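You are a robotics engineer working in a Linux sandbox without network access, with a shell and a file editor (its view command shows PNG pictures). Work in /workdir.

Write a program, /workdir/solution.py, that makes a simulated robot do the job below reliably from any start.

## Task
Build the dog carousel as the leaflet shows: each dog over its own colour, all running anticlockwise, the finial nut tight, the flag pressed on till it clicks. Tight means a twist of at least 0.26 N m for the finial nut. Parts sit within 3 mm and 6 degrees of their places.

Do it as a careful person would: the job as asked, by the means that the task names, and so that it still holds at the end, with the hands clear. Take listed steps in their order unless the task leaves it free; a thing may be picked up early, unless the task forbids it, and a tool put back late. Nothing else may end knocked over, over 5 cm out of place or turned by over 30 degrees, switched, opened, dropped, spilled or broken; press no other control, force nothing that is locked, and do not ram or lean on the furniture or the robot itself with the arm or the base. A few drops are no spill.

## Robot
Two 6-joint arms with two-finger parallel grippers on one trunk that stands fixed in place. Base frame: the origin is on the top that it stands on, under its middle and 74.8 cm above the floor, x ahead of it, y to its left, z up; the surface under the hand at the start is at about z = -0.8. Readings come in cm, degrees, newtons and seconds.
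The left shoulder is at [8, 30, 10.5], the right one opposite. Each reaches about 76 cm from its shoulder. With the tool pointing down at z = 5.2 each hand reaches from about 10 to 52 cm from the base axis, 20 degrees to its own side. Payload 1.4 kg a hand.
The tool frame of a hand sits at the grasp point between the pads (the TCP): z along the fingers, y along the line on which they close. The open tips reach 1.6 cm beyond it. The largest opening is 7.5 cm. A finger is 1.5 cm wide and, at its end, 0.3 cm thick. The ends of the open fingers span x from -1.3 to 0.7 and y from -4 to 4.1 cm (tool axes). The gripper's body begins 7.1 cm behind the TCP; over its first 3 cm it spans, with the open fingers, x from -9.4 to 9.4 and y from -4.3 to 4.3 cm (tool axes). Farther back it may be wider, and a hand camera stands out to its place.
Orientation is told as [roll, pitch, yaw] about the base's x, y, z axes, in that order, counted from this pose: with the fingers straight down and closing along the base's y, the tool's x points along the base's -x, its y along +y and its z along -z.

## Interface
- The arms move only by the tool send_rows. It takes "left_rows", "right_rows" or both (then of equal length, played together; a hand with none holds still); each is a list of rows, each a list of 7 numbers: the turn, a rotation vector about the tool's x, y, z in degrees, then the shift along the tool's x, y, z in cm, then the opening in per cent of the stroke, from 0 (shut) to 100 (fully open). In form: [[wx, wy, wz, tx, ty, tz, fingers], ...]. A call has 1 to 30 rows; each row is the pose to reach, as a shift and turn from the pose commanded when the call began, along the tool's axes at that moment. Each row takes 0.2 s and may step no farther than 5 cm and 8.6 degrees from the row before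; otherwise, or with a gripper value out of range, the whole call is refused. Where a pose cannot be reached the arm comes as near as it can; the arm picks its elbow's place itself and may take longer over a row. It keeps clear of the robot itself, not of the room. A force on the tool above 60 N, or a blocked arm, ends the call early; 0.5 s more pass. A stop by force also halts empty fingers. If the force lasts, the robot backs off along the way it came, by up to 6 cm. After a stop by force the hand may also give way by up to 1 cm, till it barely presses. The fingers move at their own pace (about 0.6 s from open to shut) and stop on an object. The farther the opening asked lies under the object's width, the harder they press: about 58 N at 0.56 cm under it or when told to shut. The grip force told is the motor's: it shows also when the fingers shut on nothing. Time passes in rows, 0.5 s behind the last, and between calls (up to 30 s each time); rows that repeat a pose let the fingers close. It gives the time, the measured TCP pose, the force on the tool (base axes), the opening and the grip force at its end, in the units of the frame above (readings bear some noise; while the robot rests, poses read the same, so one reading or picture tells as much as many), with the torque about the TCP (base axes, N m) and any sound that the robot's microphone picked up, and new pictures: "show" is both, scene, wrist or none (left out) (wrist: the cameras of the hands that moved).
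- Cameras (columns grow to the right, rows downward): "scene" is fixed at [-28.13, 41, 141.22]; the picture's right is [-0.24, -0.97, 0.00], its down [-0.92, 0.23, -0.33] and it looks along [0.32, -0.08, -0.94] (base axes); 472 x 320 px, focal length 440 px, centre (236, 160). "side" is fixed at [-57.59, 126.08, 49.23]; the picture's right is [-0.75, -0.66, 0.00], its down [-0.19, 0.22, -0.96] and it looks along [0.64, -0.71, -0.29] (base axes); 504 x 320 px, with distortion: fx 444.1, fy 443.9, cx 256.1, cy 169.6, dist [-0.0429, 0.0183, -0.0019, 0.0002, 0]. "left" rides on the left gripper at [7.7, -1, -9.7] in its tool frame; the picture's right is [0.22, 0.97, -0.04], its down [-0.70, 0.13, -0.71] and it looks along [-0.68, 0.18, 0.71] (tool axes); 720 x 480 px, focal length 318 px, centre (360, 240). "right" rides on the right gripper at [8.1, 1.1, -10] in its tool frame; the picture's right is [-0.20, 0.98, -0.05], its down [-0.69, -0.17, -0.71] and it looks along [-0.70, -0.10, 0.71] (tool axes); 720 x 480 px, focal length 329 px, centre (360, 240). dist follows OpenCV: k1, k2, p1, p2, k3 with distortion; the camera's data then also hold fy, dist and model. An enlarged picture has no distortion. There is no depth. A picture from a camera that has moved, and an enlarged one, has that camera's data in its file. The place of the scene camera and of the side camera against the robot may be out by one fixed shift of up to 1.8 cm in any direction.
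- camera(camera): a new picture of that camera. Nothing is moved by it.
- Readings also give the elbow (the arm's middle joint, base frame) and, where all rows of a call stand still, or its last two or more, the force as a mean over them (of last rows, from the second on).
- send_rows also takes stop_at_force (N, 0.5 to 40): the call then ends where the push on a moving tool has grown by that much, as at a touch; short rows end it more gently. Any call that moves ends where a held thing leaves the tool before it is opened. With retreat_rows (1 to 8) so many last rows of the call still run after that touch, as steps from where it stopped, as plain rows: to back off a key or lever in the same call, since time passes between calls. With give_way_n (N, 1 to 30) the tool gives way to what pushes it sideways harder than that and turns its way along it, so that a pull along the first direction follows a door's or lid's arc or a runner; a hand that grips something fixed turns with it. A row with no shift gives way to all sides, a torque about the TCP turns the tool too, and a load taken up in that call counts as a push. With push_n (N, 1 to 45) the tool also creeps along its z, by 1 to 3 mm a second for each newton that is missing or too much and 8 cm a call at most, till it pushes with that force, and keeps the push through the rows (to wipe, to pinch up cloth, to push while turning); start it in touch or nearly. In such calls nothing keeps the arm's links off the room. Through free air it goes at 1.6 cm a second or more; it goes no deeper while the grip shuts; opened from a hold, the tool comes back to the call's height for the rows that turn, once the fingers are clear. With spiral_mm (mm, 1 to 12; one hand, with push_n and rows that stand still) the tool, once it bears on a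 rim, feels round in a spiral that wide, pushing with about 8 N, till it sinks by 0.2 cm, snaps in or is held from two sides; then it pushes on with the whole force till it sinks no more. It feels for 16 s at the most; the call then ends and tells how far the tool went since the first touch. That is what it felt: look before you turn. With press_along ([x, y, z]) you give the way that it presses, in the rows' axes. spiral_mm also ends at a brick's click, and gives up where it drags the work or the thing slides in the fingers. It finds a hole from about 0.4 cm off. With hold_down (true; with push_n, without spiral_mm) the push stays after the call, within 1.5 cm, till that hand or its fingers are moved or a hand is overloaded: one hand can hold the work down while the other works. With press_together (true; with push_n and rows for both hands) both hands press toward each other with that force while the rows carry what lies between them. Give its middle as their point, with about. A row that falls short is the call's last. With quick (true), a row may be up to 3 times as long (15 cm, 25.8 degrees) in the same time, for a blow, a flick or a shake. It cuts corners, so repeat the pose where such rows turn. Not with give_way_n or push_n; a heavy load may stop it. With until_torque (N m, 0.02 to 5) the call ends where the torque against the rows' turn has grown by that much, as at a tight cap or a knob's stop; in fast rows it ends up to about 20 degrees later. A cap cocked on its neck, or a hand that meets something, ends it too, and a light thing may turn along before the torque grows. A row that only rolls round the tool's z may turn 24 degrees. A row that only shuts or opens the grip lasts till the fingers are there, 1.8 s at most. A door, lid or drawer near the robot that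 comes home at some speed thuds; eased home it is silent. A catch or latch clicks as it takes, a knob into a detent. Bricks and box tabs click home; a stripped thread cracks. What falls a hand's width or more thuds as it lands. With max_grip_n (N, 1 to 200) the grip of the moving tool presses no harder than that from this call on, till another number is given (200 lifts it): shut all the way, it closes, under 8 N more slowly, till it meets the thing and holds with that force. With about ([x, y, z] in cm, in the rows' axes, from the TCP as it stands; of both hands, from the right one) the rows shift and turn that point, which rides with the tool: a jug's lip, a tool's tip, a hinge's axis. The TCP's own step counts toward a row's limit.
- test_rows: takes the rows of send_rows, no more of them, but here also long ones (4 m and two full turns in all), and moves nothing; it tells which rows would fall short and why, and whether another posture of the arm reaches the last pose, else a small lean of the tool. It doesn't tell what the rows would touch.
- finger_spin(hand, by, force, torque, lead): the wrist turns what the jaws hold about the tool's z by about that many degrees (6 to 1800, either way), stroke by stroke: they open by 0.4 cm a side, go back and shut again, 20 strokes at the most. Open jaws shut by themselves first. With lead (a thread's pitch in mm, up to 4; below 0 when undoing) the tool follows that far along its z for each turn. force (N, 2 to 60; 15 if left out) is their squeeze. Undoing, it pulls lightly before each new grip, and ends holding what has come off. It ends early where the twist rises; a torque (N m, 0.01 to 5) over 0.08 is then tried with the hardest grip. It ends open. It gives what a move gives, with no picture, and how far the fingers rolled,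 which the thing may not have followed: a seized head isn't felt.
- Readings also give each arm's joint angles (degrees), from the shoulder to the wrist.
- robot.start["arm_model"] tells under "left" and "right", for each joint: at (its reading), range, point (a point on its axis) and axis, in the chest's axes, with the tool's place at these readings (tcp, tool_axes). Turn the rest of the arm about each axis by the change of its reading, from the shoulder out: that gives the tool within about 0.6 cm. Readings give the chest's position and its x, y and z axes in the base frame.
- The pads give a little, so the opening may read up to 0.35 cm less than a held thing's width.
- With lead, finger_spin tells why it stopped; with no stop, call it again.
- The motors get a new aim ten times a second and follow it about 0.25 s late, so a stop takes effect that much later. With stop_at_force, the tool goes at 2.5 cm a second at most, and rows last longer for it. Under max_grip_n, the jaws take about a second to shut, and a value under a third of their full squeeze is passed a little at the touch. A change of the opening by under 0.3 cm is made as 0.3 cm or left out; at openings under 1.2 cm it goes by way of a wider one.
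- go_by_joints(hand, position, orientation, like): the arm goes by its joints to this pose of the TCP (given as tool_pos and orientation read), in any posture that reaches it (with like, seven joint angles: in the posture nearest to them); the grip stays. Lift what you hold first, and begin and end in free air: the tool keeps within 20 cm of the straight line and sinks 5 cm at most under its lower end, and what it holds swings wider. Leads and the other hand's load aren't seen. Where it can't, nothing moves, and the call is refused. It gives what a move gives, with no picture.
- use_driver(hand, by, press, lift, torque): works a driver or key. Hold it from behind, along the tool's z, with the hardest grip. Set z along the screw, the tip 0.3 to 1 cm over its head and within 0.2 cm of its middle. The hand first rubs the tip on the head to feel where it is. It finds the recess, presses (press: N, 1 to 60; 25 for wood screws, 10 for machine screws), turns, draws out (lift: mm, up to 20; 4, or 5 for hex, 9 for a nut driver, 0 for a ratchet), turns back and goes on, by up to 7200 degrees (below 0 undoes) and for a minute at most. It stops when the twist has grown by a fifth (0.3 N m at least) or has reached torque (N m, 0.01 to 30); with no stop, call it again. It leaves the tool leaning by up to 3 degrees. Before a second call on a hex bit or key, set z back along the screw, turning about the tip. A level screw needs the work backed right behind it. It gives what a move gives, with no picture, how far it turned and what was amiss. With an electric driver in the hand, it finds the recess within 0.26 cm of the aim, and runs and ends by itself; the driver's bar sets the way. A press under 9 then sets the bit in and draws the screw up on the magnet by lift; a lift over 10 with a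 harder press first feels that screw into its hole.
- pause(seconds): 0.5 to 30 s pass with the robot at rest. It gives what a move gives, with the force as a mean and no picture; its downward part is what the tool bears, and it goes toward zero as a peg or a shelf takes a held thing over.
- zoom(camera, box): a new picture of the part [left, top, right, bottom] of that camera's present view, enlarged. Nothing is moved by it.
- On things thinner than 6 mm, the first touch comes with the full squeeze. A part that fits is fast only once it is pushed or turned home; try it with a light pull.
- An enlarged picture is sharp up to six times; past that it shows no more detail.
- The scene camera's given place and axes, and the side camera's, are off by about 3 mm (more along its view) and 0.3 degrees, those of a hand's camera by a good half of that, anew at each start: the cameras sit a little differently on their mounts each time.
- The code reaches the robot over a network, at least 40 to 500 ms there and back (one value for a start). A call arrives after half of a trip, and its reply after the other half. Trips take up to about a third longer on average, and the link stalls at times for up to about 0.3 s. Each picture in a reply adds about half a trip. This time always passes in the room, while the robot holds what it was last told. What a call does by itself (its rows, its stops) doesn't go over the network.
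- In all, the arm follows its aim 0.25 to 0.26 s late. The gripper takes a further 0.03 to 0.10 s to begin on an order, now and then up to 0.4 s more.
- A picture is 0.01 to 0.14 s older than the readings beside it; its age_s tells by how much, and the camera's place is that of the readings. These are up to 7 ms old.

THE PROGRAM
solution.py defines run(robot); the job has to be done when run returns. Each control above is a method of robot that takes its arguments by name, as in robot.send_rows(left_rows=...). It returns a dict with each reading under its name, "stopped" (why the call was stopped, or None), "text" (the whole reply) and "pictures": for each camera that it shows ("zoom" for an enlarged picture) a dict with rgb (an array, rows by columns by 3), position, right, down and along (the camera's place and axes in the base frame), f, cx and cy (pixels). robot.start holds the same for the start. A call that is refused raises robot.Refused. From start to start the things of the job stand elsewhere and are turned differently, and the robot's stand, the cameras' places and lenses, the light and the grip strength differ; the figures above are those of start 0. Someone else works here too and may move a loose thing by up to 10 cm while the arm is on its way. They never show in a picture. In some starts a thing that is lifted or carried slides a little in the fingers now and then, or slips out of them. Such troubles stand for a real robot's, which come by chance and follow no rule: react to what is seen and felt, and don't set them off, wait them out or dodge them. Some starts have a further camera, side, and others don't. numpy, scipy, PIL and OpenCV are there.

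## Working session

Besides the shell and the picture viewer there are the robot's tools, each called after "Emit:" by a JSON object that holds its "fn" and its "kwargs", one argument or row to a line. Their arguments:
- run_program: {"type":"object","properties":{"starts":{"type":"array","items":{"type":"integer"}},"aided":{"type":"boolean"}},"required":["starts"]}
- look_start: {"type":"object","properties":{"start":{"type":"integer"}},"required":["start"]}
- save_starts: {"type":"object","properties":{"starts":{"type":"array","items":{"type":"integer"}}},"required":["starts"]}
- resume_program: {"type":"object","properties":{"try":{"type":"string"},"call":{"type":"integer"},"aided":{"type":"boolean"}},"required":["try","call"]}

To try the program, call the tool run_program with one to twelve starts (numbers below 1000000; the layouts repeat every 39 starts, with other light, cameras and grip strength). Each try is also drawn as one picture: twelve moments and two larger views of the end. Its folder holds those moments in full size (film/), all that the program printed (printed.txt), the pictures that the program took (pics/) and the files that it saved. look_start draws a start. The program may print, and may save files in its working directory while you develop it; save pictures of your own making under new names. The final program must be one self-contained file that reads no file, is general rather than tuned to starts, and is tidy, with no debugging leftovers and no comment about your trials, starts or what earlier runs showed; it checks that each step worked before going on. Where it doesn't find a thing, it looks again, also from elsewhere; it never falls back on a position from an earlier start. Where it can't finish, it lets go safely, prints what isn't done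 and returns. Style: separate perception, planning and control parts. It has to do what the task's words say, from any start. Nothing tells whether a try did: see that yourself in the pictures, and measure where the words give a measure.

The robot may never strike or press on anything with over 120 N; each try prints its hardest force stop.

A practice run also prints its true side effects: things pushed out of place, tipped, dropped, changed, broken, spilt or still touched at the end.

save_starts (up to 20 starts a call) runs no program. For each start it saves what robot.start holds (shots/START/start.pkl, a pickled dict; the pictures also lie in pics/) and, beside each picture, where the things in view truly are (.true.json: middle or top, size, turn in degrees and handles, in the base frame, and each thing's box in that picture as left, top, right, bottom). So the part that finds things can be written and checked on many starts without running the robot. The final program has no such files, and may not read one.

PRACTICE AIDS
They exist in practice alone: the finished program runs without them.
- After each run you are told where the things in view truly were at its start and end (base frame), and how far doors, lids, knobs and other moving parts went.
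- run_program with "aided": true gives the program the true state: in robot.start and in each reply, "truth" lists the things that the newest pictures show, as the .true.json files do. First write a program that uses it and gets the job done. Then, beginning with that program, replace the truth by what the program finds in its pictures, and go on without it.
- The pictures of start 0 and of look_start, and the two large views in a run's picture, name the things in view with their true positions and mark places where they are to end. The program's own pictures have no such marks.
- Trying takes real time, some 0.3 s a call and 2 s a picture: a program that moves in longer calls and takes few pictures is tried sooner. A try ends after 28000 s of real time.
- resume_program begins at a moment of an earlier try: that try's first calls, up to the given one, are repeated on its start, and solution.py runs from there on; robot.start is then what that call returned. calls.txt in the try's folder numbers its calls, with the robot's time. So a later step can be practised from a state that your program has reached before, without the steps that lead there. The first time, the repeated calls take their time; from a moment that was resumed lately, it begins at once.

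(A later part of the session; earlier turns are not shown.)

```bash
cd /workdir && cat src/c_vision.py src/e_world.py
```

```text
# ======================================================================================
# Perception: taking pictures and measuring with them
# ======================================================================================

SEARCH_ORDER = ("deck", "ceiling", "roof", "column", "rack", "foot", *DOGS, "nut", "flag", "pole")
ARM_ERROR = np.array([0.3, 0.3, 0.3, 0.2, 0.2, 0.2])
GRIP_PLAY = np.array([1.0, 2.0, 1.0, 0.12, 0.08, 0.12])
SEAT_PLAY = {"pole": [1.5, 1.5, 0, 0.04, 0.04, 0.1], "flag": [3, 3, 10, 0.04, 0.04, 0.2],
             **dict.fromkeys(DOGS, [2, 2, 6, 0.12, 0.12, 0.2])}
SNUG = [0.3, 0.3, 0, 0.03, 0.03, 0.2]
SEEN = 0.33  # a thing counts as seen with this share of its edges


class Calibration:
    """Kalman filter for what an arm's readings leave out: joint offsets, base shift, camera shift, survey scale."""

    def __init__(self, arm, pivot, scale_spread):
        self.arm, self.pivot, self.state = arm, pivot, np.zeros(13)
        self.covariance = np.diag([1, 1, 1, 4, 3, 4.5, 1.5, 1.5, 1, 0.17, 0.17, 0.17, scale_spread]) ** 2

    def _tool(self, state, joints):
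        tool = shifted(self.arm.nominal.forward(joints + state[:6]) @ pose(state[9:12]), state[6:9])
        return shifted(tool, state[12] * (tool[:3, 3] - self.pivot))

    def expected(self, joints):
        """The tool pose that the hand camera should tell, and its derivative by the state."""
        tool = self._tool(self.state, joints)
        return tool, np.stack([twist(self._tool(self.state + e, joints), tool) * 1e3 for e in np.eye(13) / 1e3], 1)

    def doubt(self, slope):
        return slope @ self.covariance @ slope.T + np.diag(ARM_ERROR ** 2)

    def update(self, joints, seen, information):
        tool, slope = self.expected(joints)
        gain = self.covariance @ slope.T @ np.linalg.inv(self.doubt(slope) + np.linalg.inv(information + 1e-3 * np.eye(6)))
        self.state = self.state + gain @ twist(seen, tool)
        self.covariance = self.covariance - gain @ slope @ self.covariance
        self.arm.kinematics.offsets = self.state[:6]
        self.arm.kinematics.base = self.arm.nominal.base + self.state[6:9]


class Eyes:
    def __init__(self, robot, world, arms):
        self.robot, self.world, self.arms = robot, world, arms
        self.cameras = robot.start["pictures"]
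        scene = self.cameras["scene"]
        self.overhead = Picture.told(scene)
        self.palettes = {"scene": Palette.from_whites(scene["rgb"]), **{arm.name: Palette() for arm in arms}}
        self.table_colours = {arm.name: np.zeros((0, 3)) for arm in arms}
        self.album = []

    def scene(self, earlier=None):
        """A sharp picture from the scene camera and the mask of what the arms hide; earlier fills that in."""
        whole = self.robot.camera(camera="scene")["pictures"]["scene"]
        height, width = np.array(whole["rgb"].shape[:2]) / 3
        tiles = [self._zoom("scene", [x * width, y * height, (x + 1) * width, (y + 1) * height])
                 for x in range(3) for y in range(3)]
        picture = Picture(stitched(whole, tiles, 3), self.palettes["scene"], self.overhead)
        hidden = covered(picture, np.vstack([arm.spheres() for arm in self.arms]) + [0, 0, 0, 2.5])
        if earlier:
            other, other_hidden = earlier
            both, fill = ~hidden & ~other_hidden, hidden & ~other_hidden
            picture.rgb[fill] = other.rgb[fill] * np.median((picture.rgb[both] + 1) / (other.rgb[both] + 1), 0)
            hidden &= other_hidden
        return picture, hidden

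    def hand(self, arm, around=None):
        """A picture from a hand camera, enlarged to show just the given points."""
        tool = arm.where()
        if around is None:
            data = self.robot.camera(camera=arm.name)["pictures"][arm.name]
        else:
            data = self._enlarged(arm.name, tool @ arm.lens, around)
        screen = np.vstack([other.spheres() for other in self.arms]) + [0, 0, 0, 0.2]
        return Picture(data, self.palettes[arm.name], tool @ arm.lens, [Link(tool[:3, 3], ARM_ERROR)], screen)

    def glance(self, parts):
        """A picture from the scene camera, enlarged to show just these things."""
        data = self._enlarged("scene", self.overhead, self.world.outline(*parts))
        screen = np.vstack([arm.spheres() for arm in self.arms]) + [0, 0, 0, 1.5]
        link = Link(parts[0].where()[:3, 3], [0.1, 0.1, 0.1, 0.15, 0.15, 0])
        return Picture(data, self.palettes["scene"], self.overhead, [link], screen)

    def _enlarged(self, camera, frame, points):
        whole, local = self.cameras[camera], place(inverse(frame), points)
        centre = np.array([whole["cx"], whole["cy"]], float)
        flat = np.clip(whole["f"] * local[:, :2] / np.maximum(local[:, 2:], 0.1) / centre, -1, 1)
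        half = np.clip(np.ptp(flat, axis=0).max() / 2 + 0.03, 1 / 6, 0.99)
        middle = 1 + np.clip((flat.min(0) + flat.max(0)) / 2, half - 1, 1 - half)
        return self._zoom(camera, [*(middle - half) * centre, *(middle + half) * centre])

    def _zoom(self, camera, box):
        return self.robot.zoom(camera=camera, box=[float(v) for v in box])["pictures"]["zoom"]

    def figures(self, links):
        """Figures of all known parts. links maps parts and arms to their links; what they move is fitted."""
        return {part: Figure(part.kind, part.where(), self.world.scale, links.get(part.parent, []) + links.get(part, []),
                             part in links or part.parent in links)
                for part in self.world.all() if part.known()}

    def lay_out(self, picture, hidden):
        """Finds the deck, the table's colour, the leaflets, the loose parts and what else lies about."""
        world = self.world
        deck = Search(picture, world.table, (5, -40), (65, 85), hidden).deck(world.scale, 0.03)
        if deck is None:
            return False
        world.deck.put(deck.now())
        world.resize(deck.size())
        middle = deck.now()[:3, 3]
        before = middle + [r * heading(a) for r in range(9, 24, 2) for a in range(90, 271, 6)]
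        colours = picture.sample(picture.project(before)[0][None])[0]
        picture.palette.table = np.median(colours[np.argsort(hue_of(colours)[1])[len(colours) // 4:]], 0)
        search = self.search(picture, hidden)
        world.fixtures = search.leaflets(middle)
        self.find(search)
        world.clutter = [search.clutter()]
        world.area = cv2.convexHull(np.float32([part.where()[:2, 3] + 4 * heading(a)[:2]
                                                for part in world.things() for a in range(0, 360, 45)]))[:, 0]
        return True

    def search(self, picture, hidden=None):
        middle = self.world.deck.where()[:2, 3] if self.world.area is None else self.world.area.mean(0)
        if hidden is None:
            hidden = covered(picture, np.vstack([arm.spheres() for arm in self.arms]))
        search = Search(picture, self.world.table, middle - [55, 60], middle + [35, 60], hidden)
        search.walls = self.world.fixtures
        return search

    def find(self, search):
        """Looks for the things whose places are unknown: on the table, and on the deck if they were over it."""
        world = self.world
        search.take(self.figures({}).values())
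        for part in [part for kind in SEARCH_ORDER for part in world.all(kind) if part.frame is None]:
            if part is world.deck:
                figure = self._find_deck(search)
            elif part is world.rack:
                figure = search.rack(world.scale, np.array([pole.frame[:3, 3] for pole in world.on(part)]) / world.scale)
            else:
                fell = part.last is not None and part.last[2, 3] > world.table + DECK_TOP
                levels = world.table + world.scale * np.array([0, DECK_TOP][:1 + fell])
                figure = next(filter(None, (search.part(part.kind, world.scale, level, part.mistaken, part.last)
                                            for level in levels)), None)
            if figure:
                part.put(figure.now())
                search.take(f for f in self.figures({part: []}).values() if f.fitted)

    def _find_deck(self, search):
        world = self.world
        lids = world.built("roof") or world.built("ceiling")
        if not lids:
            return search.deck(world.scale, 0)
        lid = search.part(lids[0].kind, world.scale, world.table + lids[0].frame[2, 3])
        return lid and Figure("deck", pose([*lid.now()[:2, 3], world.table], world.deck.last[:3, :3]), world.scale)

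    def check(self, picture, parts):
        """Forgets the places of those things that a picture should show but does not. Tells whether all are there."""
        gone = False
        for part in parts:
            figures = self.figures({part: [sliding(part.kind, part.where(), self.world.scale, 2, 0.2)]}).values()
            fit = Fit([picture], list(figures))
            fit.set_state(0 * fit.state())
            fit.refine((4, 2.5))
            if sum(figure.expected for figure in figures) > 25 and support_of(figures) < 0.6 * SEEN:
                part.lose()
                gone = True
        return not gone

    def calibrate(self, calibration):
        """Takes one look with a hand camera at the known things, and learns from it where the hand truly is."""
        arm = calibration.arm
        tool, slope = calibration.expected(arm.joints)
        picture = self.hand(arm)
        picture.frame, picture.links = tool @ arm.lens, [Link(tool[:3, 3], np.linalg.cholesky(1.5 * calibration.doubt(slope)))]
        self._balance(arm, picture)
        figures = list(self.figures({part: [] for part in self.world.on(None) if part is not self.world.rack}).values())
        Fit([picture], figures).explore(5, 1500).refine((10, 6, 4))
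        tool, loose = moved(tool, picture.links), 10 * ARM_ERROR
        picture.rest([Link(tool[:3, 3], loose)])
        fit = Fit([picture], figures).refine((4, 3, 2.5))
        if sum(figure.found for figure in figures) < 80 or support_of(figures) < 0.5:
            return False
        calibration.update(arm.joints, moved(tool, picture.links), fit.information / np.outer(loose, loose))
        picture.rest([])
        self.album.append(picture)
        return True

    def _balance(self, arm, picture):
        """Sets a hand camera's colour balance so that the table looks as it does to the scene camera."""
        clutter, table = self.world.clutter[0], self.palettes["scene"].table
        pixels, depth = picture.project(clutter.plan.point(np.argwhere(clutter.apart > 3)[::7], self.world.table))
        raw = picture.sample(pixels[None])[0][picture.shows(pixels) & (depth > 3)] / picture.palette.gain
        raw = raw[(raw.max(1) > 0.55 * picture.level) & (raw.max(1) < 250)]
        seen = self.table_colours[arm.name] = np.vstack([self.table_colours[arm.name], raw / raw.sum(1, keepdims=True)])
        if len(seen) > 20:
            palette = self.palettes[arm.name] = Palette(table / np.median(seen, 0), table)
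            picture.rgb, picture.palette = picture.rgb * palette.gain / picture.palette.gain, palette

    def adopt(self, calibration):
        """Takes over the camera shift and the true scale that a calibration has found."""
        factor, pivot = 1 / (1 + calibration.state[12]), calibration.pivot

        def true(frame):
            return shifted(frame, (factor - 1) * (frame[:3, 3] - pivot))

        calibration.arm.lens = shifted(calibration.arm.lens, calibration.state[9:12])
        self.overhead = true(self.overhead)
        self.world.resize(self.world.scale * factor)
        for item in self.album + [part for part in self.world.on(None) if part.known()]:
            item.frame = true(item.frame)

    def review(self):
        """Makes the loose parts' poses exact with the pictures of the calibration, which show them from many sides."""
        for part in self.world.on(None):
            views = [(p, *p.project(part.where()[:3, 3])) for p in self.album if part.known()]
            near = sorted((view for view in views if view[0].shows(view[1], 25) and view[2] > 5), key=lambda v: v[2])
            if near:
                self.identify(part, [view[0] for view in near[:5]])
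        self.album = []

    def identify(self, part, pictures):
        """Settles from near views whether a thing on the table is the part, and how it lies."""
        frame, scale = part.where(), self.world.scale
        guesses = self._headings(part)
        support = self._refit(part, guesses, pictures, 0.25)
        if part in self.world.parts and (support < 0.55 or frame[2, 2] < 0.95):
            spot = pictures[0].project(place(frame, middle_of(part.kind) * scale))[0]
            level = place(frame, outline_points(part.kind, 0.1) * scale)[:, 2].min()
            guesses = [part.where()] + [g for _, g in self.search(pictures[0]).guesses(part.kind, scale, [spot], level)[:4]]
            support = self._refit(part, guesses, pictures, 0.25)
        part.sure = support > SEEN

    def locate(self, part, pictures, doubt=0.4):
        """The pose of a part in terms of the arm that took the first picture, or None if it is not where it was."""
        base = part.parent or part
        if self._refit(base, [base.where()], pictures, doubt) < SEEN:
            base.lose()
            return None
        if part.parent and not self.inspect(part, pictures):
            return None
        return inverse(pictures[0].links[0].motion()) @ part.where()

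    def inspect(self, part, pictures, guesses=()):
        """Measures how a part sits on the deck or in the rack. Tells whether it was seen."""
        def links(frame):
            return {part.parent: [], part: [Link(frame[:3, 3], SEAT_PLAY.get(part.kind, SNUG))]}

        support, figures = self._fit(part, [part.where(), *guesses], pictures, links, 1)
        if support > SEEN:
            part.put(figures[part].now(), part.parent)
        return support > SEEN

    def measure(self, part, pictures, doubt):
        """Fits the held part and the deck together. Gives the motion from there to the arm's terms, or None."""
        world, arm, carrier = self.world, part.parent, self.world.carrier(part.kind)

        def links(_):
            return {carrier: [Link(carrier.where()[:3, 3], SEAT_PLAY.get(carrier.kind, SNUG))], arm: pictures[0].links,
                    world.deck: [sliding("deck", world.deck.where(), world.scale, 1.5 * doubt, 0.15 * doubt)],
                    part: [Link.along(arm.where() @ pose(PAD), doubt * GRIP_PLAY)]}

        support, figures = self._fit(part, self._headings(part)[:1 + (doubt > 1)], pictures, links, 3)
        if min(support, support_of([figures[world.deck], figures[carrier]])) < SEEN:
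            return None
        to_arm = inverse(pictures[0].links[0].motion())
        part.put(to_arm @ figures[part].now(), arm)
        for thing in (world.deck, carrier):
            thing.put(figures[thing].now(), thing.parent)
        return to_arm

    def _headings(self, part):
        """The part's pose, and for a dog also the pose with head and tail exchanged."""
        middle = middle_of(part.kind) * self.world.scale
        return [part.where()] + [part.where() @ turned_about(np.eye(4), middle, 180 * UP)] * (part.kind in DOGS)

    def _refit(self, part, guesses, pictures, doubt):
        """Fits a thing on the table anew. Gives the share of its edges that were found."""
        def links(frame):
            angle = 50 * doubt / max(SHAPES[part.kind][0][0].bound, 2.5)
            return {part: [sliding(part.kind, frame, self.world.scale, angle, doubt)]}

        support, figures = self._fit(part, guesses, pictures, links, 3)
        if support > SEEN:
            part.put(figures[part].now())
        return support

    def _fit(self, part, guesses, pictures, links, rounds):
        """Fits a part from several guesses of its pose. Gives the support and the figures of the best fit."""
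        results, frame = [], part.frame
        for guess in guesses:
            part.put(guess, part.parent)
            figures = self.figures(links(guess))
            fit = Fit(pictures, list(figures.values()))
            fit.set_state(0 * fit.state())
            fit.explore(rounds, 500).refine()
            support = support_of([figures[thing] for thing in [part] + self.world.on(part)])
            results.append((support - 0.05 * bool(results), figures, fit, fit.state()))
        support, figures, fit, state = max(results, key=lambda result: result[0])
        fit.set_state(state)
        part.frame = frame
        return support, figures


# ======================================================================================
# Planning: what is known about the work
# ======================================================================================

POLE_FOOT = DECK_TOP - 1.5
CEILING_LEVEL = DECK_TOP + FOOT_HEIGHT + COLUMN_HEIGHT - CEILING_SEAT
NUT_LEVEL = CEILING_LEVEL + CEILING_TOP + HUB_TOP
LEVELS = {  # height over the deck's underside when seated, and when just meeting its pin or hole
    "foot": (DECK_TOP, MAST_TOP), "column": (DECK_TOP + FOOT_HEIGHT, MAST_TOP), "pole": (POLE_FOOT, DECK_TOP),
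    "ceiling": (CEILING_LEVEL, MAST_TOP), "roof": (CEILING_LEVEL + CEILING_TOP, MAST_TOP),
    "nut": (NUT_LEVEL, MAST_TOP), "flag": (NUT_LEVEL + NUT_SHOULDER, NUT_LEVEL + NUT_TOP),
    **dict.fromkeys(DOGS, (POLE_FOOT + BEAD_TOP - DOG_BELLY, POLE_FOOT + POLE_LENGTH - DOG_BELLY)),
}
ORDER = ("foot", "column", *["pole"] * 6, "blue", "green", "yellow", "orange", "red", "purple",
         "ceiling", "roof", "nut", "flag")


@dataclass(eq=False)
class Part:
    """A thing of the kit. frame is relative to parent (deck, rack, arm or nothing), and None while unknown."""
    kind: str
    frame: np.ndarray = None
    parent: object = None
    socket: int = None  # of a pole: where on the deck it goes
    sure: bool = False  # a hand camera has seen it where it is
    done: bool = False
    last: np.ndarray = None  # where it was before it went missing
    mistaken: list = field(default_factory=list)  # places of things that were wrongly taken for it
    failures: list = field(default_factory=list)  # moves that did not work out

    @property
    def name(self):
        return self.kind + " dog" * (self.kind in DOGS)

    def known(self):
        return self.frame is not None and (not isinstance(self.parent, Part) or self.parent.known())

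    def holder(self):
        return self.parent.holder() if isinstance(self.parent, Part) else self.parent

    def where(self):
        return self.frame if self.parent is None else self.parent.where() @ self.frame

    def put(self, frame, parent=None):
        self.frame, self.parent = frame if parent is None else inverse(parent.where()) @ frame, parent

    def lose(self):
        if self.sure:
            self.last = self.where()
        else:
            self.mistaken.append(self.where())
        self.frame, self.parent, self.sure = None, None, False


class World:
    def __init__(self, table):
        self.table, self.scale = table, 0.97
        self.deck, self.rack = Part("deck"), Part("rack")
        self.parts = [Part(kind) for kind in ORDER]
        for hole, pole in zip(RACK_HOLES, self.all("pole")):
            pole.frame, pole.parent = pose(hole * self.scale), self.rack
        self.fixtures, self.clutter, self.area = [], [], None
        self.unsettled = False  # something has been moved since the last survey

    def all(self, *kinds):
        return [part for part in [self.deck, self.rack] + self.parts if part.kind in kinds or not kinds]

    def on(self, parent):
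        return [part for part in self.all() if part.parent is parent]

    def things(self, without=None):
        """Everything with a known place that no hand holds."""
        return [part for part in self.all() if part.known() and part.holder() is None
                and (without is None or without not in (part, part.parent))]

    def resize(self, scale):
        for pole in self.on(self.rack):
            pole.frame = scaled(pole.frame, scale / self.scale)
        self.scale = scale

    def built(self, kind=None):
        return [part for part in self.on(self.deck) if kind in (None, part.kind)]

    def blocks(self, without=None):
        return self.fixtures + [block for part in self.things(without)
                                for block in blocks_of(part.kind, part.where(), self.scale)]

    def outline(self, *parts):
        """Some 25 points along the edges of each part."""
        return np.vstack([place(part.where(), points[::len(points) // 25 + 1] * self.scale)
                          for part, points in ((part, outline_points(part.kind)) for part in parts)])

    def carrier(self, kind):
        """What a part goes onto: a dog's pole, the flag's nut, or else the deck."""
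        pins = self.built("nut") if kind == "flag" else [pole for pole in self.built("pole") if DOGS[pole.socket] == kind]
        return pins[0] if pins else self.deck

    def seat(self, part):
        """Where a part belongs; dogs look anticlockwise."""
        frame = pose(UP * LEVELS[part.kind][0] * self.scale)
        socket = DOGS.index(part.kind) if part.kind in DOGS else part.socket
        if socket is not None:
            frame = spin(60 * socket) @ pose([RING * self.scale, 0, 0]) @ spin(90) @ frame
        return self.deck.where() @ frame

    def height(self, part):
        """How far a part is above its seat."""
        return part.where()[2, 3] - self.seat(part)[2, 3]

    def stroke(self, kind):
        """How far a part goes down from meeting its pin or hole to its seat."""
        return (LEVELS[kind][1] - LEVELS[kind][0]) * self.scale
```

```bash
cd /workdir && cat src/f_plan.py src/m_arm.py
```

```text
# ======================================================================================
# Planning: how to take a part and where to bring it
# ======================================================================================

PAD = np.array([-0.2, 0.0, 1.1])
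FINGER_TIPS = np.array([[0.45, 0, FINGER_END], [-0.75, 0, FINGER_END]])
PINCHES = {  # axis of the part along which the fingers close, the point between them, width, cost
    "foot": [(1, (0, 0, 0.5), 2 * FOOT_RADIUS, 0)],
    "column": [(1, (0, 0, z), 2 * COLUMN_RADIUS, cost) for z, cost in ((5.5, 0), (7.8, 0.5))],
    "pole": [(1, (0, 0, z), 2 * POLE_RADIUS, cost) for z, cost in ((8.2, 0), (10.2, 0.4))],
    "ceiling": [(1, (0, 0, CEILING_TOP + 0.85), 2 * KNOB_RADIUS, 0)],
    "roof": [(1, (0, 0, HUB_BOTTOM + 0.7), 2 * HUB_RADIUS, 0)],
    "nut": [(1, (0, 0, 0.8), 2 * NUT_RADIUS, 0)],
    "flag": [(1, (0, 0, 0.95), 2 * CAP_RADIUS, 0)],
    **dict.fromkeys(DOGS, [(1, (0, 0, 1.3), 2 * DOG_HALF, 0), (1, (0.9, 0, 1.3), 2 * DOG_HALF, 0.5),
                           (1, (-0.9, 0, 1.3), 2 * DOG_HALF, 0.5), (0, (-0.08, 0, 1.1), 3.4, 2.0),
                           (0, (0.17, 0, 2.2), 4.88, 2.5)]),
}
OPEN_BY, LOOSEN_BY = 1.7, 0.9
APPROACH, LIFT, HOVER = 4.0, 3.5, 1.8
FIRST_TURN = 75.0


@dataclass
class Move:
    """An arm takes a part at tool, has it at hold in the tool, and lets it go at a height of drop over target."""
    arm: object
    tool: np.ndarray
    hold: np.ndarray
    width: float
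    cost: float = 0.0
    target: np.ndarray = None
    drop: float = 0.0
    final: bool = True


def likenesses(kind, frame):
    """The poses that stand for the same place of a part."""
    if kind in DOGS:
        return [frame]
    if abs(frame[2, 2]) > 0.95:
        return [frame @ spin(angle) for angle in range(0, 360, 15)]
    return [frame @ spin(bearing(frame[2, :2]))]


def grips(kind, frame, scale):
    """The ways to hold a part: the tool poses that take it so, the width between the fingers, and a cost."""
    floor = place(frame, outline_points(kind) * scale)[:, 2].min()
    frames = np.array(likenesses(kind, frame))
    for axis, point, width, cost in PINCHES[kind]:
        closing, point = frames[0][:3, axis], place(frames[0], np.array(point) * scale)
        if abs(closing[2]) > 0.35:
            continue
        for y, lean in itertools.product([closing, -closing][:1 + (len(frames) == 1)], np.arange(-32, 50, 6)):
            x = unit(np.cross(UP, y))
            tool = pose(point, turn(-lean * y) @ np.stack([x, y, np.cross(x, y)], 1)) @ pose(-PAD)
            tool = shifted(tool, UP * max(max(floor + 0.12, point[2] - 0.6) - place(tool, FINGER_TIPS)[:, 2].min(), 0))
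            dislike = (0.03 * abs(lean - 4) if kind == "pole" else 0.012 * abs(lean - 12)) + 0.06 * max(lean - 30, 0)
            yield frames @ inverse(frames[0]) @ tool, width * scale, cost + dislike


def backed(tool, distance):
    """Tool poses drawn back, mostly along their own axis."""
    return shifted(tool @ pose([0, 0, -0.7 * distance]), 0.35 * distance * UP)


def clockwise(tool, axis, angles):
    """Tool poses turned by each of the angles about the vertical through a point."""
    return [turned_about(tool, axis, -angle * UP) for angle in angles]


def strain(kinematics, tools, force=0.0):
    """How awkward tool poses are for an arm that presses down with a force; infinite where it cannot take them."""
    joints, margin = kinematics.solve(tools)
    if force:
        margin = np.minimum(margin, kinematics.margin(joints + force * kinematics.lead(joints, PAD)))
    elbow, tilt = joints[:, 2], np.abs(joints[:, 4] - 90)
    cost = (0.1 * np.maximum(8 - margin, 0) + 0.03 * np.maximum(tilt - 25, 0) + 0.004 * np.abs(joints[:, 5])
            + 0.04 * np.maximum(50 - elbow, 0) + 0.04 * np.maximum(elbow - 135, 0))
    return np.where((margin > 2.5) & (tilt < 62) & (elbow > 28) & (elbow < 158), cost, np.inf)


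def cramp(clearance, least=0.25):
    return np.where(clearance > least, 2.0 * np.maximum(1.3 - clearance, 0) ** 2, np.inf)


class Planner:
    def __init__(self, world, arms):
        self.world, self.arms = world, arms

    def stands(self):
        """The robot's own fixed parts, and a fence on its right, where the cameras show too little."""
        bases = [pose(arm.kinematics.base * [1, 1, 0] + self.world.table * UP) for arm in self.arms]
        middle = shifted(blend(*bases, 0.5), [-6, 0, 0])
        return ([Block.post(middle, 6.5, 0, 4), Block.post(middle, 4.0, 0, 100), Block(pose([30, -70, 0]), [60, 20, 90])]
                + [Block(base, [4.5, 11, 2.0]) for base in bases] + [Block.post(base, 5.5, 0, 11) for base in bases])

    def space(self, arm, width, without=None, load=None, more=(), below=0.0):
        blocks = self.stands() + self.world.blocks(without) + list(more)
        return Space(arm.body, blocks, self.world.table - below, min(width, STROKE), load)

    def nearest(self, frame):
        """The arms, the one nearer to a place first."""
        return sorted(self.arms, key=lambda arm: norm(frame[:3, 3] - arm.kinematics.base))

    def next_part(self):
        """The part that is due. Of the poles the handiest goes first, into the farthest socket."""
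        world = self.world
        part = next((part for part in world.parts if not part.done), None)
        if part is None or part.kind != "pole" or not world.deck.known():
            return part
        poles = [pole for pole in world.all("pole") if not pole.done]
        part = next((pole for pole in poles if pole.parent is not world.rack or not pole.known()), None) or min(
            poles, key=lambda pole: min((move.cost for move in self.takings(pole, pole.where())), default=np.inf))
        if part.parent is not world.deck:
            base = self.nearest(world.deck.where())[0].kinematics.base
            part.socket = max(set(range(len(DOGS))) - {pole.socket for pole in world.built("pole")},
                              key=lambda socket: norm(world.seat(Part("pole", socket=socket))[:3, 3] - base))
        return part

    def takings(self, part, frame, swing=0.0, force=0.0):
        """For each arm and grip the best way to take the part from a pose, the cheapest first.

        With swing and force the part is then to be turned clockwise and pressed down. What has failed costs more.
        """
        world, moves = self.world, []
        own = blocks_of(part.kind, frame, world.scale)
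        for (tools, width, dislike), arm in itertools.product(grips(part.kind, frame, world.scale), self.arms):
            stages = [tools, backed(tools, APPROACH), shifted(tools, LIFT * UP)]
            work = clockwise(tools, frame[:3, 3], np.linspace(0, swing, int(swing / 30) + 1) if force else [])
            cost = np.max([strain(arm.kinematics, stage) for stage in stages]
                          + [strain(arm.kinematics, stage, force) for stage in work], 0)
            able, wide = np.flatnonzero(np.isfinite(cost)), min(width + OPEN_BY, STROKE)
            able = able[Space(arm.body, own, world.table, wide).tool_clearance(tools[able], 0.1) > 0.03]
            able = able[Space(arm.body, own, -np.inf, width).tool_clearance(tools[able], 0.1) > -0.2]
            if not len(able):
                continue
            space = self.space(arm, wide, part, below=1.0)
            room = np.min([space.tool_clearance(stage[able], 1.3) for stage in stages + work + [backed(tools, 2)]], 0)
            mess = Space(arm.body, world.clutter, -np.inf, wide).tool_clearance(tools[able], 1.0)
            cost = cost[able] + cramp(room) + 1.5 * (1 - mess) + dislike
            for failed in (move.tool for move in part.failures if move.arm is arm):
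                cost += 1.5 * np.exp(-4 * ((tools[able, :3, :3] - failed[:3, :3]) ** 2).sum((1, 2)))
            if np.isfinite(cost.min()):
                tool = tools[able[cost.argmin()]]
                moves.append(Move(arm, tool, inverse(tool) @ frame, width, float(cost.min())))
        return sorted(moves, key=lambda move: move.cost)

    def turning(self, part, swings, force):
        """The move that takes a seated part so as to press it down and turn it far, and the swing of that turn."""
        ways = [(move, swing) for swing in swings for move in self.takings(part, part.where(), swing, force)]
        return min(ways, key=lambda way: way[0].cost - way[1] / 50, default=(None, 0))

    def seating(self, part, move):
        """The move completed by the best way down to the part's seat, or None."""
        arm, seat, stroke = move.arm, self.world.seat(part), self.world.stroke(part.kind)
        heights = np.linspace(stroke + HOVER, 0, int((stroke + HOVER) / 0.7) + 2)
        targets = np.array(likenesses(part.kind, seat))
        tools = targets @ inverse(move.hold)
        cost = np.maximum(*(strain(arm.kinematics, shifted(tools, h * UP)) for h in (max(heights[0], 4.0), stroke / 2)))
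        if part.kind == "nut":
            cost += strain(arm.kinematics, *clockwise(tools, seat[:3, 3], [FIRST_TURN]))
        ignored = part
        if part.kind == "flag":
            ignored, = self.world.built("nut")
            nut = Space(arm.body, blocks_of("nut", ignored.where(), self.world.scale), -np.inf, move.width)
            cost[nut.tool_clearance(tools, 0.2) < 0.1] = np.inf
        best, space = None, self.space(arm, move.width + LOOSEN_BY, ignored)
        for k in np.argsort(cost)[:8]:
            if cost[k] + move.cost >= (best.cost if best else np.inf):
                break
            room = np.minimum.accumulate(space.tool_clearance([shifted(tools[k], h * UP) for h in heights], 1.3))
            total = move.cost + cost[k] + cramp(room, 0.3) + (0.35 if part.kind in DOGS else 0.12) * heights
            total[heights > max(stroke - 2.5, 0)] = np.inf
            if total.min() < (best.cost if best else np.inf):
                best = replace(move, cost=total.min(), target=targets[k], drop=heights[total.argmin()], final=True)
        return best

    def direct(self, part, takings):
        best = None
        for taking in takings:
            if best and taking.cost > best.cost - 0.1 * best.drop:
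                break
            move = self.seating(part, taking)
            if move and (best is None or move.cost < best.cost):
                best = move
        return best

    def laying(self, part, move, frame):
        """The move completed by setting the part down on the table, or None."""
        targets = likenesses(part.kind, frame)
        if part.kind in DOGS and abs(move.hold[1, 0]) > 0.7:
            targets = [shifted(frame @ pose(rotation=turn([tilt, 0, 0])), 0.025 * abs(tilt) * UP)
                       for tilt in (0, -8, 8, -15, 15)]
        elif part.kind not in DOGS and len(targets) == 1:
            targets = [targets[0] @ spin(side - bearing(move.hold[1])) for side in (90, -90)]
        tools = np.array(targets) @ inverse(move.hold)
        space = self.space(move.arm, move.width + LOOSEN_BY, part, more=self.world.clutter, below=0.3)
        stages = [tools, shifted(tools, (LIFT + 1) * UP)]
        cost = np.max([strain(move.arm.kinematics, t) + cramp(space.tool_clearance(t, 1.3)) for t in stages], 0)
        cost += 2 * (np.array(targets)[:, 2, 3] - frame[2, 3])
        if np.isfinite(cost.min()):
            return replace(move, cost=move.cost + cost.min(), target=targets[cost.argmin()], drop=0.0, final=False)
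        return None

    def free_spots(self, part, count):
        """Separate places for the part among the kit's other parts, the handiest first."""
        world = self.world
        low, high = world.area.min(0), world.area.max(0)
        spots = np.array([[x, y, world.table + 0.7] for x in np.arange(low[0], high[0], 1.5)
                          for y in np.arange(low[1], high[1], 1.5)
                          if cv2.pointPolygonTest(world.area, (float(x), float(y)), False) > 0])
        room = np.min([block.distance(spots) for block in self.stands() + world.blocks(part) + world.clutter], 0)
        room -= np.linalg.norm(outline_points(part.kind)[:, :2], axis=1).max() * world.scale
        reach = np.linalg.norm(spots - self.nearest(world.deck.where())[0].kinematics.base, axis=1)
        cost = (0.05 * np.linalg.norm(spots - part.where()[:3, 3], axis=1) + 0.2 * np.maximum(np.abs(reach - 32) - 7, 0)
                - 0.5 * np.minimum(room, 4.5) + np.where(room > 0.8, 0, np.inf))
        while count and np.isfinite(cost.min()):
            spot, count = spots[cost.argmin()], count - 1
            cost[np.linalg.norm(spots - spot, axis=1) < 5] = np.inf
            yield pose([*spot[:2], world.table])

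    def relay(self, part, takings):
        """A move that sets the part down so that it can be taken to its seat, or at least stands it up."""
        best, least, tried = None, np.inf, 0
        yaw, ways = bearing(self.world.seat(part)[:3, 0]), rests(part.kind)
        present = int(np.argmax([rest[2, :3] @ part.where()[2, :3] for rest in ways]))
        frames = [spin(yaw + angle) @ scaled(ways[k], self.world.scale) for k in sorted({0, present})
                  for angle in ([0] if is_round(part.kind, ways[k]) else [0, 60, -60, 120, -120, 180])]
        for spot in self.free_spots(part, 10):
            for frame in spot @ frames:
                move = next(filter(None, (self.laying(part, taking, frame) for taking in takings)), None)
                if move:
                    onward = self.direct(part, self.takings(part, frame))
                    cost = move.cost + (onward.cost if onward else 50)
                    best, least = (move, cost) if cost < least else (best, least)
                    tried += 4 if onward else 1
                    if tried >= 12:
                        return best
        return best

    def move(self, part, takings=None):
        """The next move of a part towards its seat, or None."""
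        takings = takings or self.takings(part, part.where())
        return self.direct(part, takings) or self.relay(part, takings)


# ======================================================================================
# Control: one arm
# ======================================================================================

class Trouble(Exception):
    """A step did not work out; it may be tried afresh."""


class Arm:
    """Moves one soft arm. Each joint trails its aim by its play, which is made up for here."""

    PLAY = np.array([0.27, 0.53, 0.5, 0.5, 0.45, 0.36])
    WRIST_FRICTION = 0.08  # N m in the reading of a twist about the vertical

    def __init__(self, robot, name):
        self.robot, self.name = robot, name
        self.nominal, self.kinematics = (Kinematics(robot.start["arm_model"][name]) for _ in range(2))
        self._read(robot.start)
        self._forget_aim()
        self.opening, self.clicked = 100.0, False
        camera = robot.start["pictures"][name]
        self.lens = inverse(self.reading) @ Picture.told(camera)
        self.field = np.array([camera["cx"], camera["cy"]]) / camera["f"]
        self.body = Body(self.kinematics, self.lens[:3, 3])

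    def where(self):
        """The tool's true pose, as far as the arm is calibrated."""
        return self.kinematics.forward(self.joints)

    def spheres(self, joints=None):
        centres, radii = self.body.spheres(self.joints if joints is None else joints, self.width)
        return np.column_stack([centres[0], radii])

    def follow(self, waypoints, pace=3.5, touching=False, **options):
        """Moves through joint waypoints, by at most pace (cm) a row. Tells why it was stopped, if so."""
        aims, begin = [], self.joints
        at = self.goal if touching else self.joints
        for joints in self._paced([at, *waypoints], pace):
            step = np.where(np.abs(joints - at) > 0.05, joints - at, 0.0)
            self.lag = self.lag + np.where(step, 0.7, 0.3) * (np.sign(step) * self.PLAY - self.lag)
            self.wander = self.wander * math.exp(-np.abs(step).max() / 2)
            at = at + step
            aims.append(at + self.lag + self.sag + self.wander)
        self.goal = at
        stopped = self.send(self._tools(aims), **options)
        if not stopped and not touching:
            trail, went = aims[-1] - self.joints - self.sag, self.joints - begin
            self.lag = np.where(went * np.sign(self.lag) > 0.12, np.sign(self.lag) * self.PLAY,
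                                np.clip(trail - self.wander, -self.PLAY, self.PLAY))
            self.sag, self.wander = self.sag + 0.2 * (trail - self.lag), 0.8 * (trail - self.lag)
            self.goal = self.joints
        return stopped

    def line(self, tool, pace=1.0, touching=False, **options):
        """Moves the tool straight to a pose."""
        start = self.kinematics.forward(self.goal)
        distance, angle = gap(start, tool)
        count = int(max(distance, angle / 3)) + 1
        joints, margin = self.kinematics.solve([blend(start, tool, (k + 1) / count) for k in range(count)])
        if margin.min() < -0.9:
            raise Trouble(f"the {self.name} arm is at the end of its reach")
        return self.follow(joints, pace, touching, **options)

    def settle(self, tool, tolerance=0.06, point=(0, 0, 0), pace=1.0, tries=6):
        """Moves straight to a pose and corrects until a point that rides on the tool is there."""
        for _ in range(tries):
            if self.line(tool, pace):
                raise Trouble(f"the {self.name} arm was stopped")
            if norm(place(self.where(), point) - place(tool, point)) < tolerance:
                break

    def lower(self, tool, step=0.12, give=0.5):
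        """Creeps down to a pose, till it is there or held up. Tells by how much it stays short."""
        sag, wander, free = self.sag, self.wander, self._pressing()
        for _ in range(int(3 * (self.where()[2, 3] - tool[2, 3]) / step) + 8):
            left = self.where()[2, 3] - tool[2, 3]
            if left < 0.05 or self._pressing() - free > give or self.line(shifted(tool, max(left - step, 0) * UP), 0.5):
                break
        short = self.where()[2, 3] - tool[2, 3]
        if self._pressing() - free > 0.25:
            self.sag, self.wander = sag, 0 * wander
            self.follow([self.joints])
        return short

    def _pressing(self):
        """How far the aim lies below the tool, beyond the joints' play."""
        return self.reading[2, 3] - self.nominal.forward(self.joints + self.sag + self.wander)[2, 3]

    def press(self, tools, forces, **options):
        """Leads the tool through poses, one a row, while its pads press down with the given forces."""
        joints = self.kinematics.solve(tools)[0]
        lag = np.clip(np.diff(joints, axis=0, prepend=[self.goal]) / 0.1, -1, 1) * self.PLAY
        aims = joints + self.sag + lag + np.reshape(forces, (-1, 1)) * self.kinematics.lead(joints, PAD)
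        self.goal = joints[-1]
        return self.send(self._tools(aims), **options)

    def ease(self, force):
        """Takes back the force with which the tool presses down."""
        forces = np.linspace(force, 0, int(force / 5) + 2)[1:]
        self.press([self.where()] * len(forces), forces)

    def twist(self):
        """The torque with which the held thing resists a clockwise turn."""
        return self.torque[2] - self.WRIST_FRICTION

    def open(self, width):
        opening = float(np.clip(100 * width / STROKE, 0, 100))
        if abs(opening - self.opening) > 1:
            self.opening = opening
            self.send([self.aim] * 2)

    def shut(self, force):
        self.opening, self.clicked = 0.0, False
        self.send([self.aim] * 4, max_grip_n=force)

    def holds(self, width):
        return -0.5 < self.width - width < 0.3

    def send(self, aims, **options):
        """Sends commanded poses as rows. Tells why the arm fell short of them, or None."""
        steps = [self.aim]
        for aim in aims:
            distance, angle = gap(steps[-1], aim)
            count, last = int(max(distance / 4.9, angle / 8.4)) + 1, steps[-1]
            steps += [blend(last, aim, (k + 1) / count) for k in range(count)]
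        for first in range(1, len(steps), 30):
            moves = inverse(self.aim) @ np.array(steps[first:first + 30])
            rows = [[*turn_vector(m[:3, :3]).tolist(), *m[:3, 3].tolist(), self.opening] for m in moves]
            try:
                reply = self.robot.send_rows(**{self.name + "_rows": rows}, **options)
            except self.robot.Refused as refusal:
                raise Trouble(f"the {self.name} arm refused a move: {refusal}") from refusal
            self.clicked |= any(line.startswith("heard") and "click" in line for line in reply["text"].splitlines())
            self.aim = steps[first + len(rows) - 1]
            self._read(reply)
            if reply["stopped"] or "out of reach" in reply["text"]:
                self._forget_aim()
                return reply["stopped"] or "out of reach"
        return None

    def _tools(self, aims):
        return self.nominal.chain(np.clip(aims, *self.nominal.limits.T))[0]

    def _paced(self, waypoints, pace):
        """One set of joint angles for each row, slower towards both ends."""
        dense = np.vstack([np.linspace(a, b, int(np.abs(b - a).max() / 2) + 2) for a, b in zip(waypoints, waypoints[1:])])
        tools = self.nominal.chain(dense)[0]
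        shift, swing = (np.sqrt((np.diff(part, axis=0) ** 2).sum((1, 2))) for part in (tools[:, :3, 3:], tools[:, :3, :3]))
        run = np.concatenate([[0], np.cumsum(np.maximum(shift, 20 * swing) + 1e-9)])
        marks = [0.0]
        while marks[-1] < run[-1]:
            marks.append(marks[-1] + min(pace, 0.8 + marks[-1], 0.4 + 0.45 * (run[-1] - marks[-1])))
        return np.stack([np.interp(marks[1:], run, column) for column in dense.T], 1)

    def _read(self, reply):
        rotation = Rotation.from_euler("xyz", reply[self.name + "_orientation"], degrees=True).as_matrix()
        self.reading = pose(reply[self.name + "_tool_pos"], rotation @ POINTING_DOWN)
        self.joints = self.nominal.joints(self.reading)
        self.width, self.reply = float(reply[self.name + "_width"]), reply
        self.force, self.torque = (np.array(reply[self.name + key], float) for key in ("_force", "_torque"))

    def _forget_aim(self):
        self.aim, self.goal = self.reading, self.joints
        self.lag, self.sag, self.wander = np.zeros((3, 6))
```

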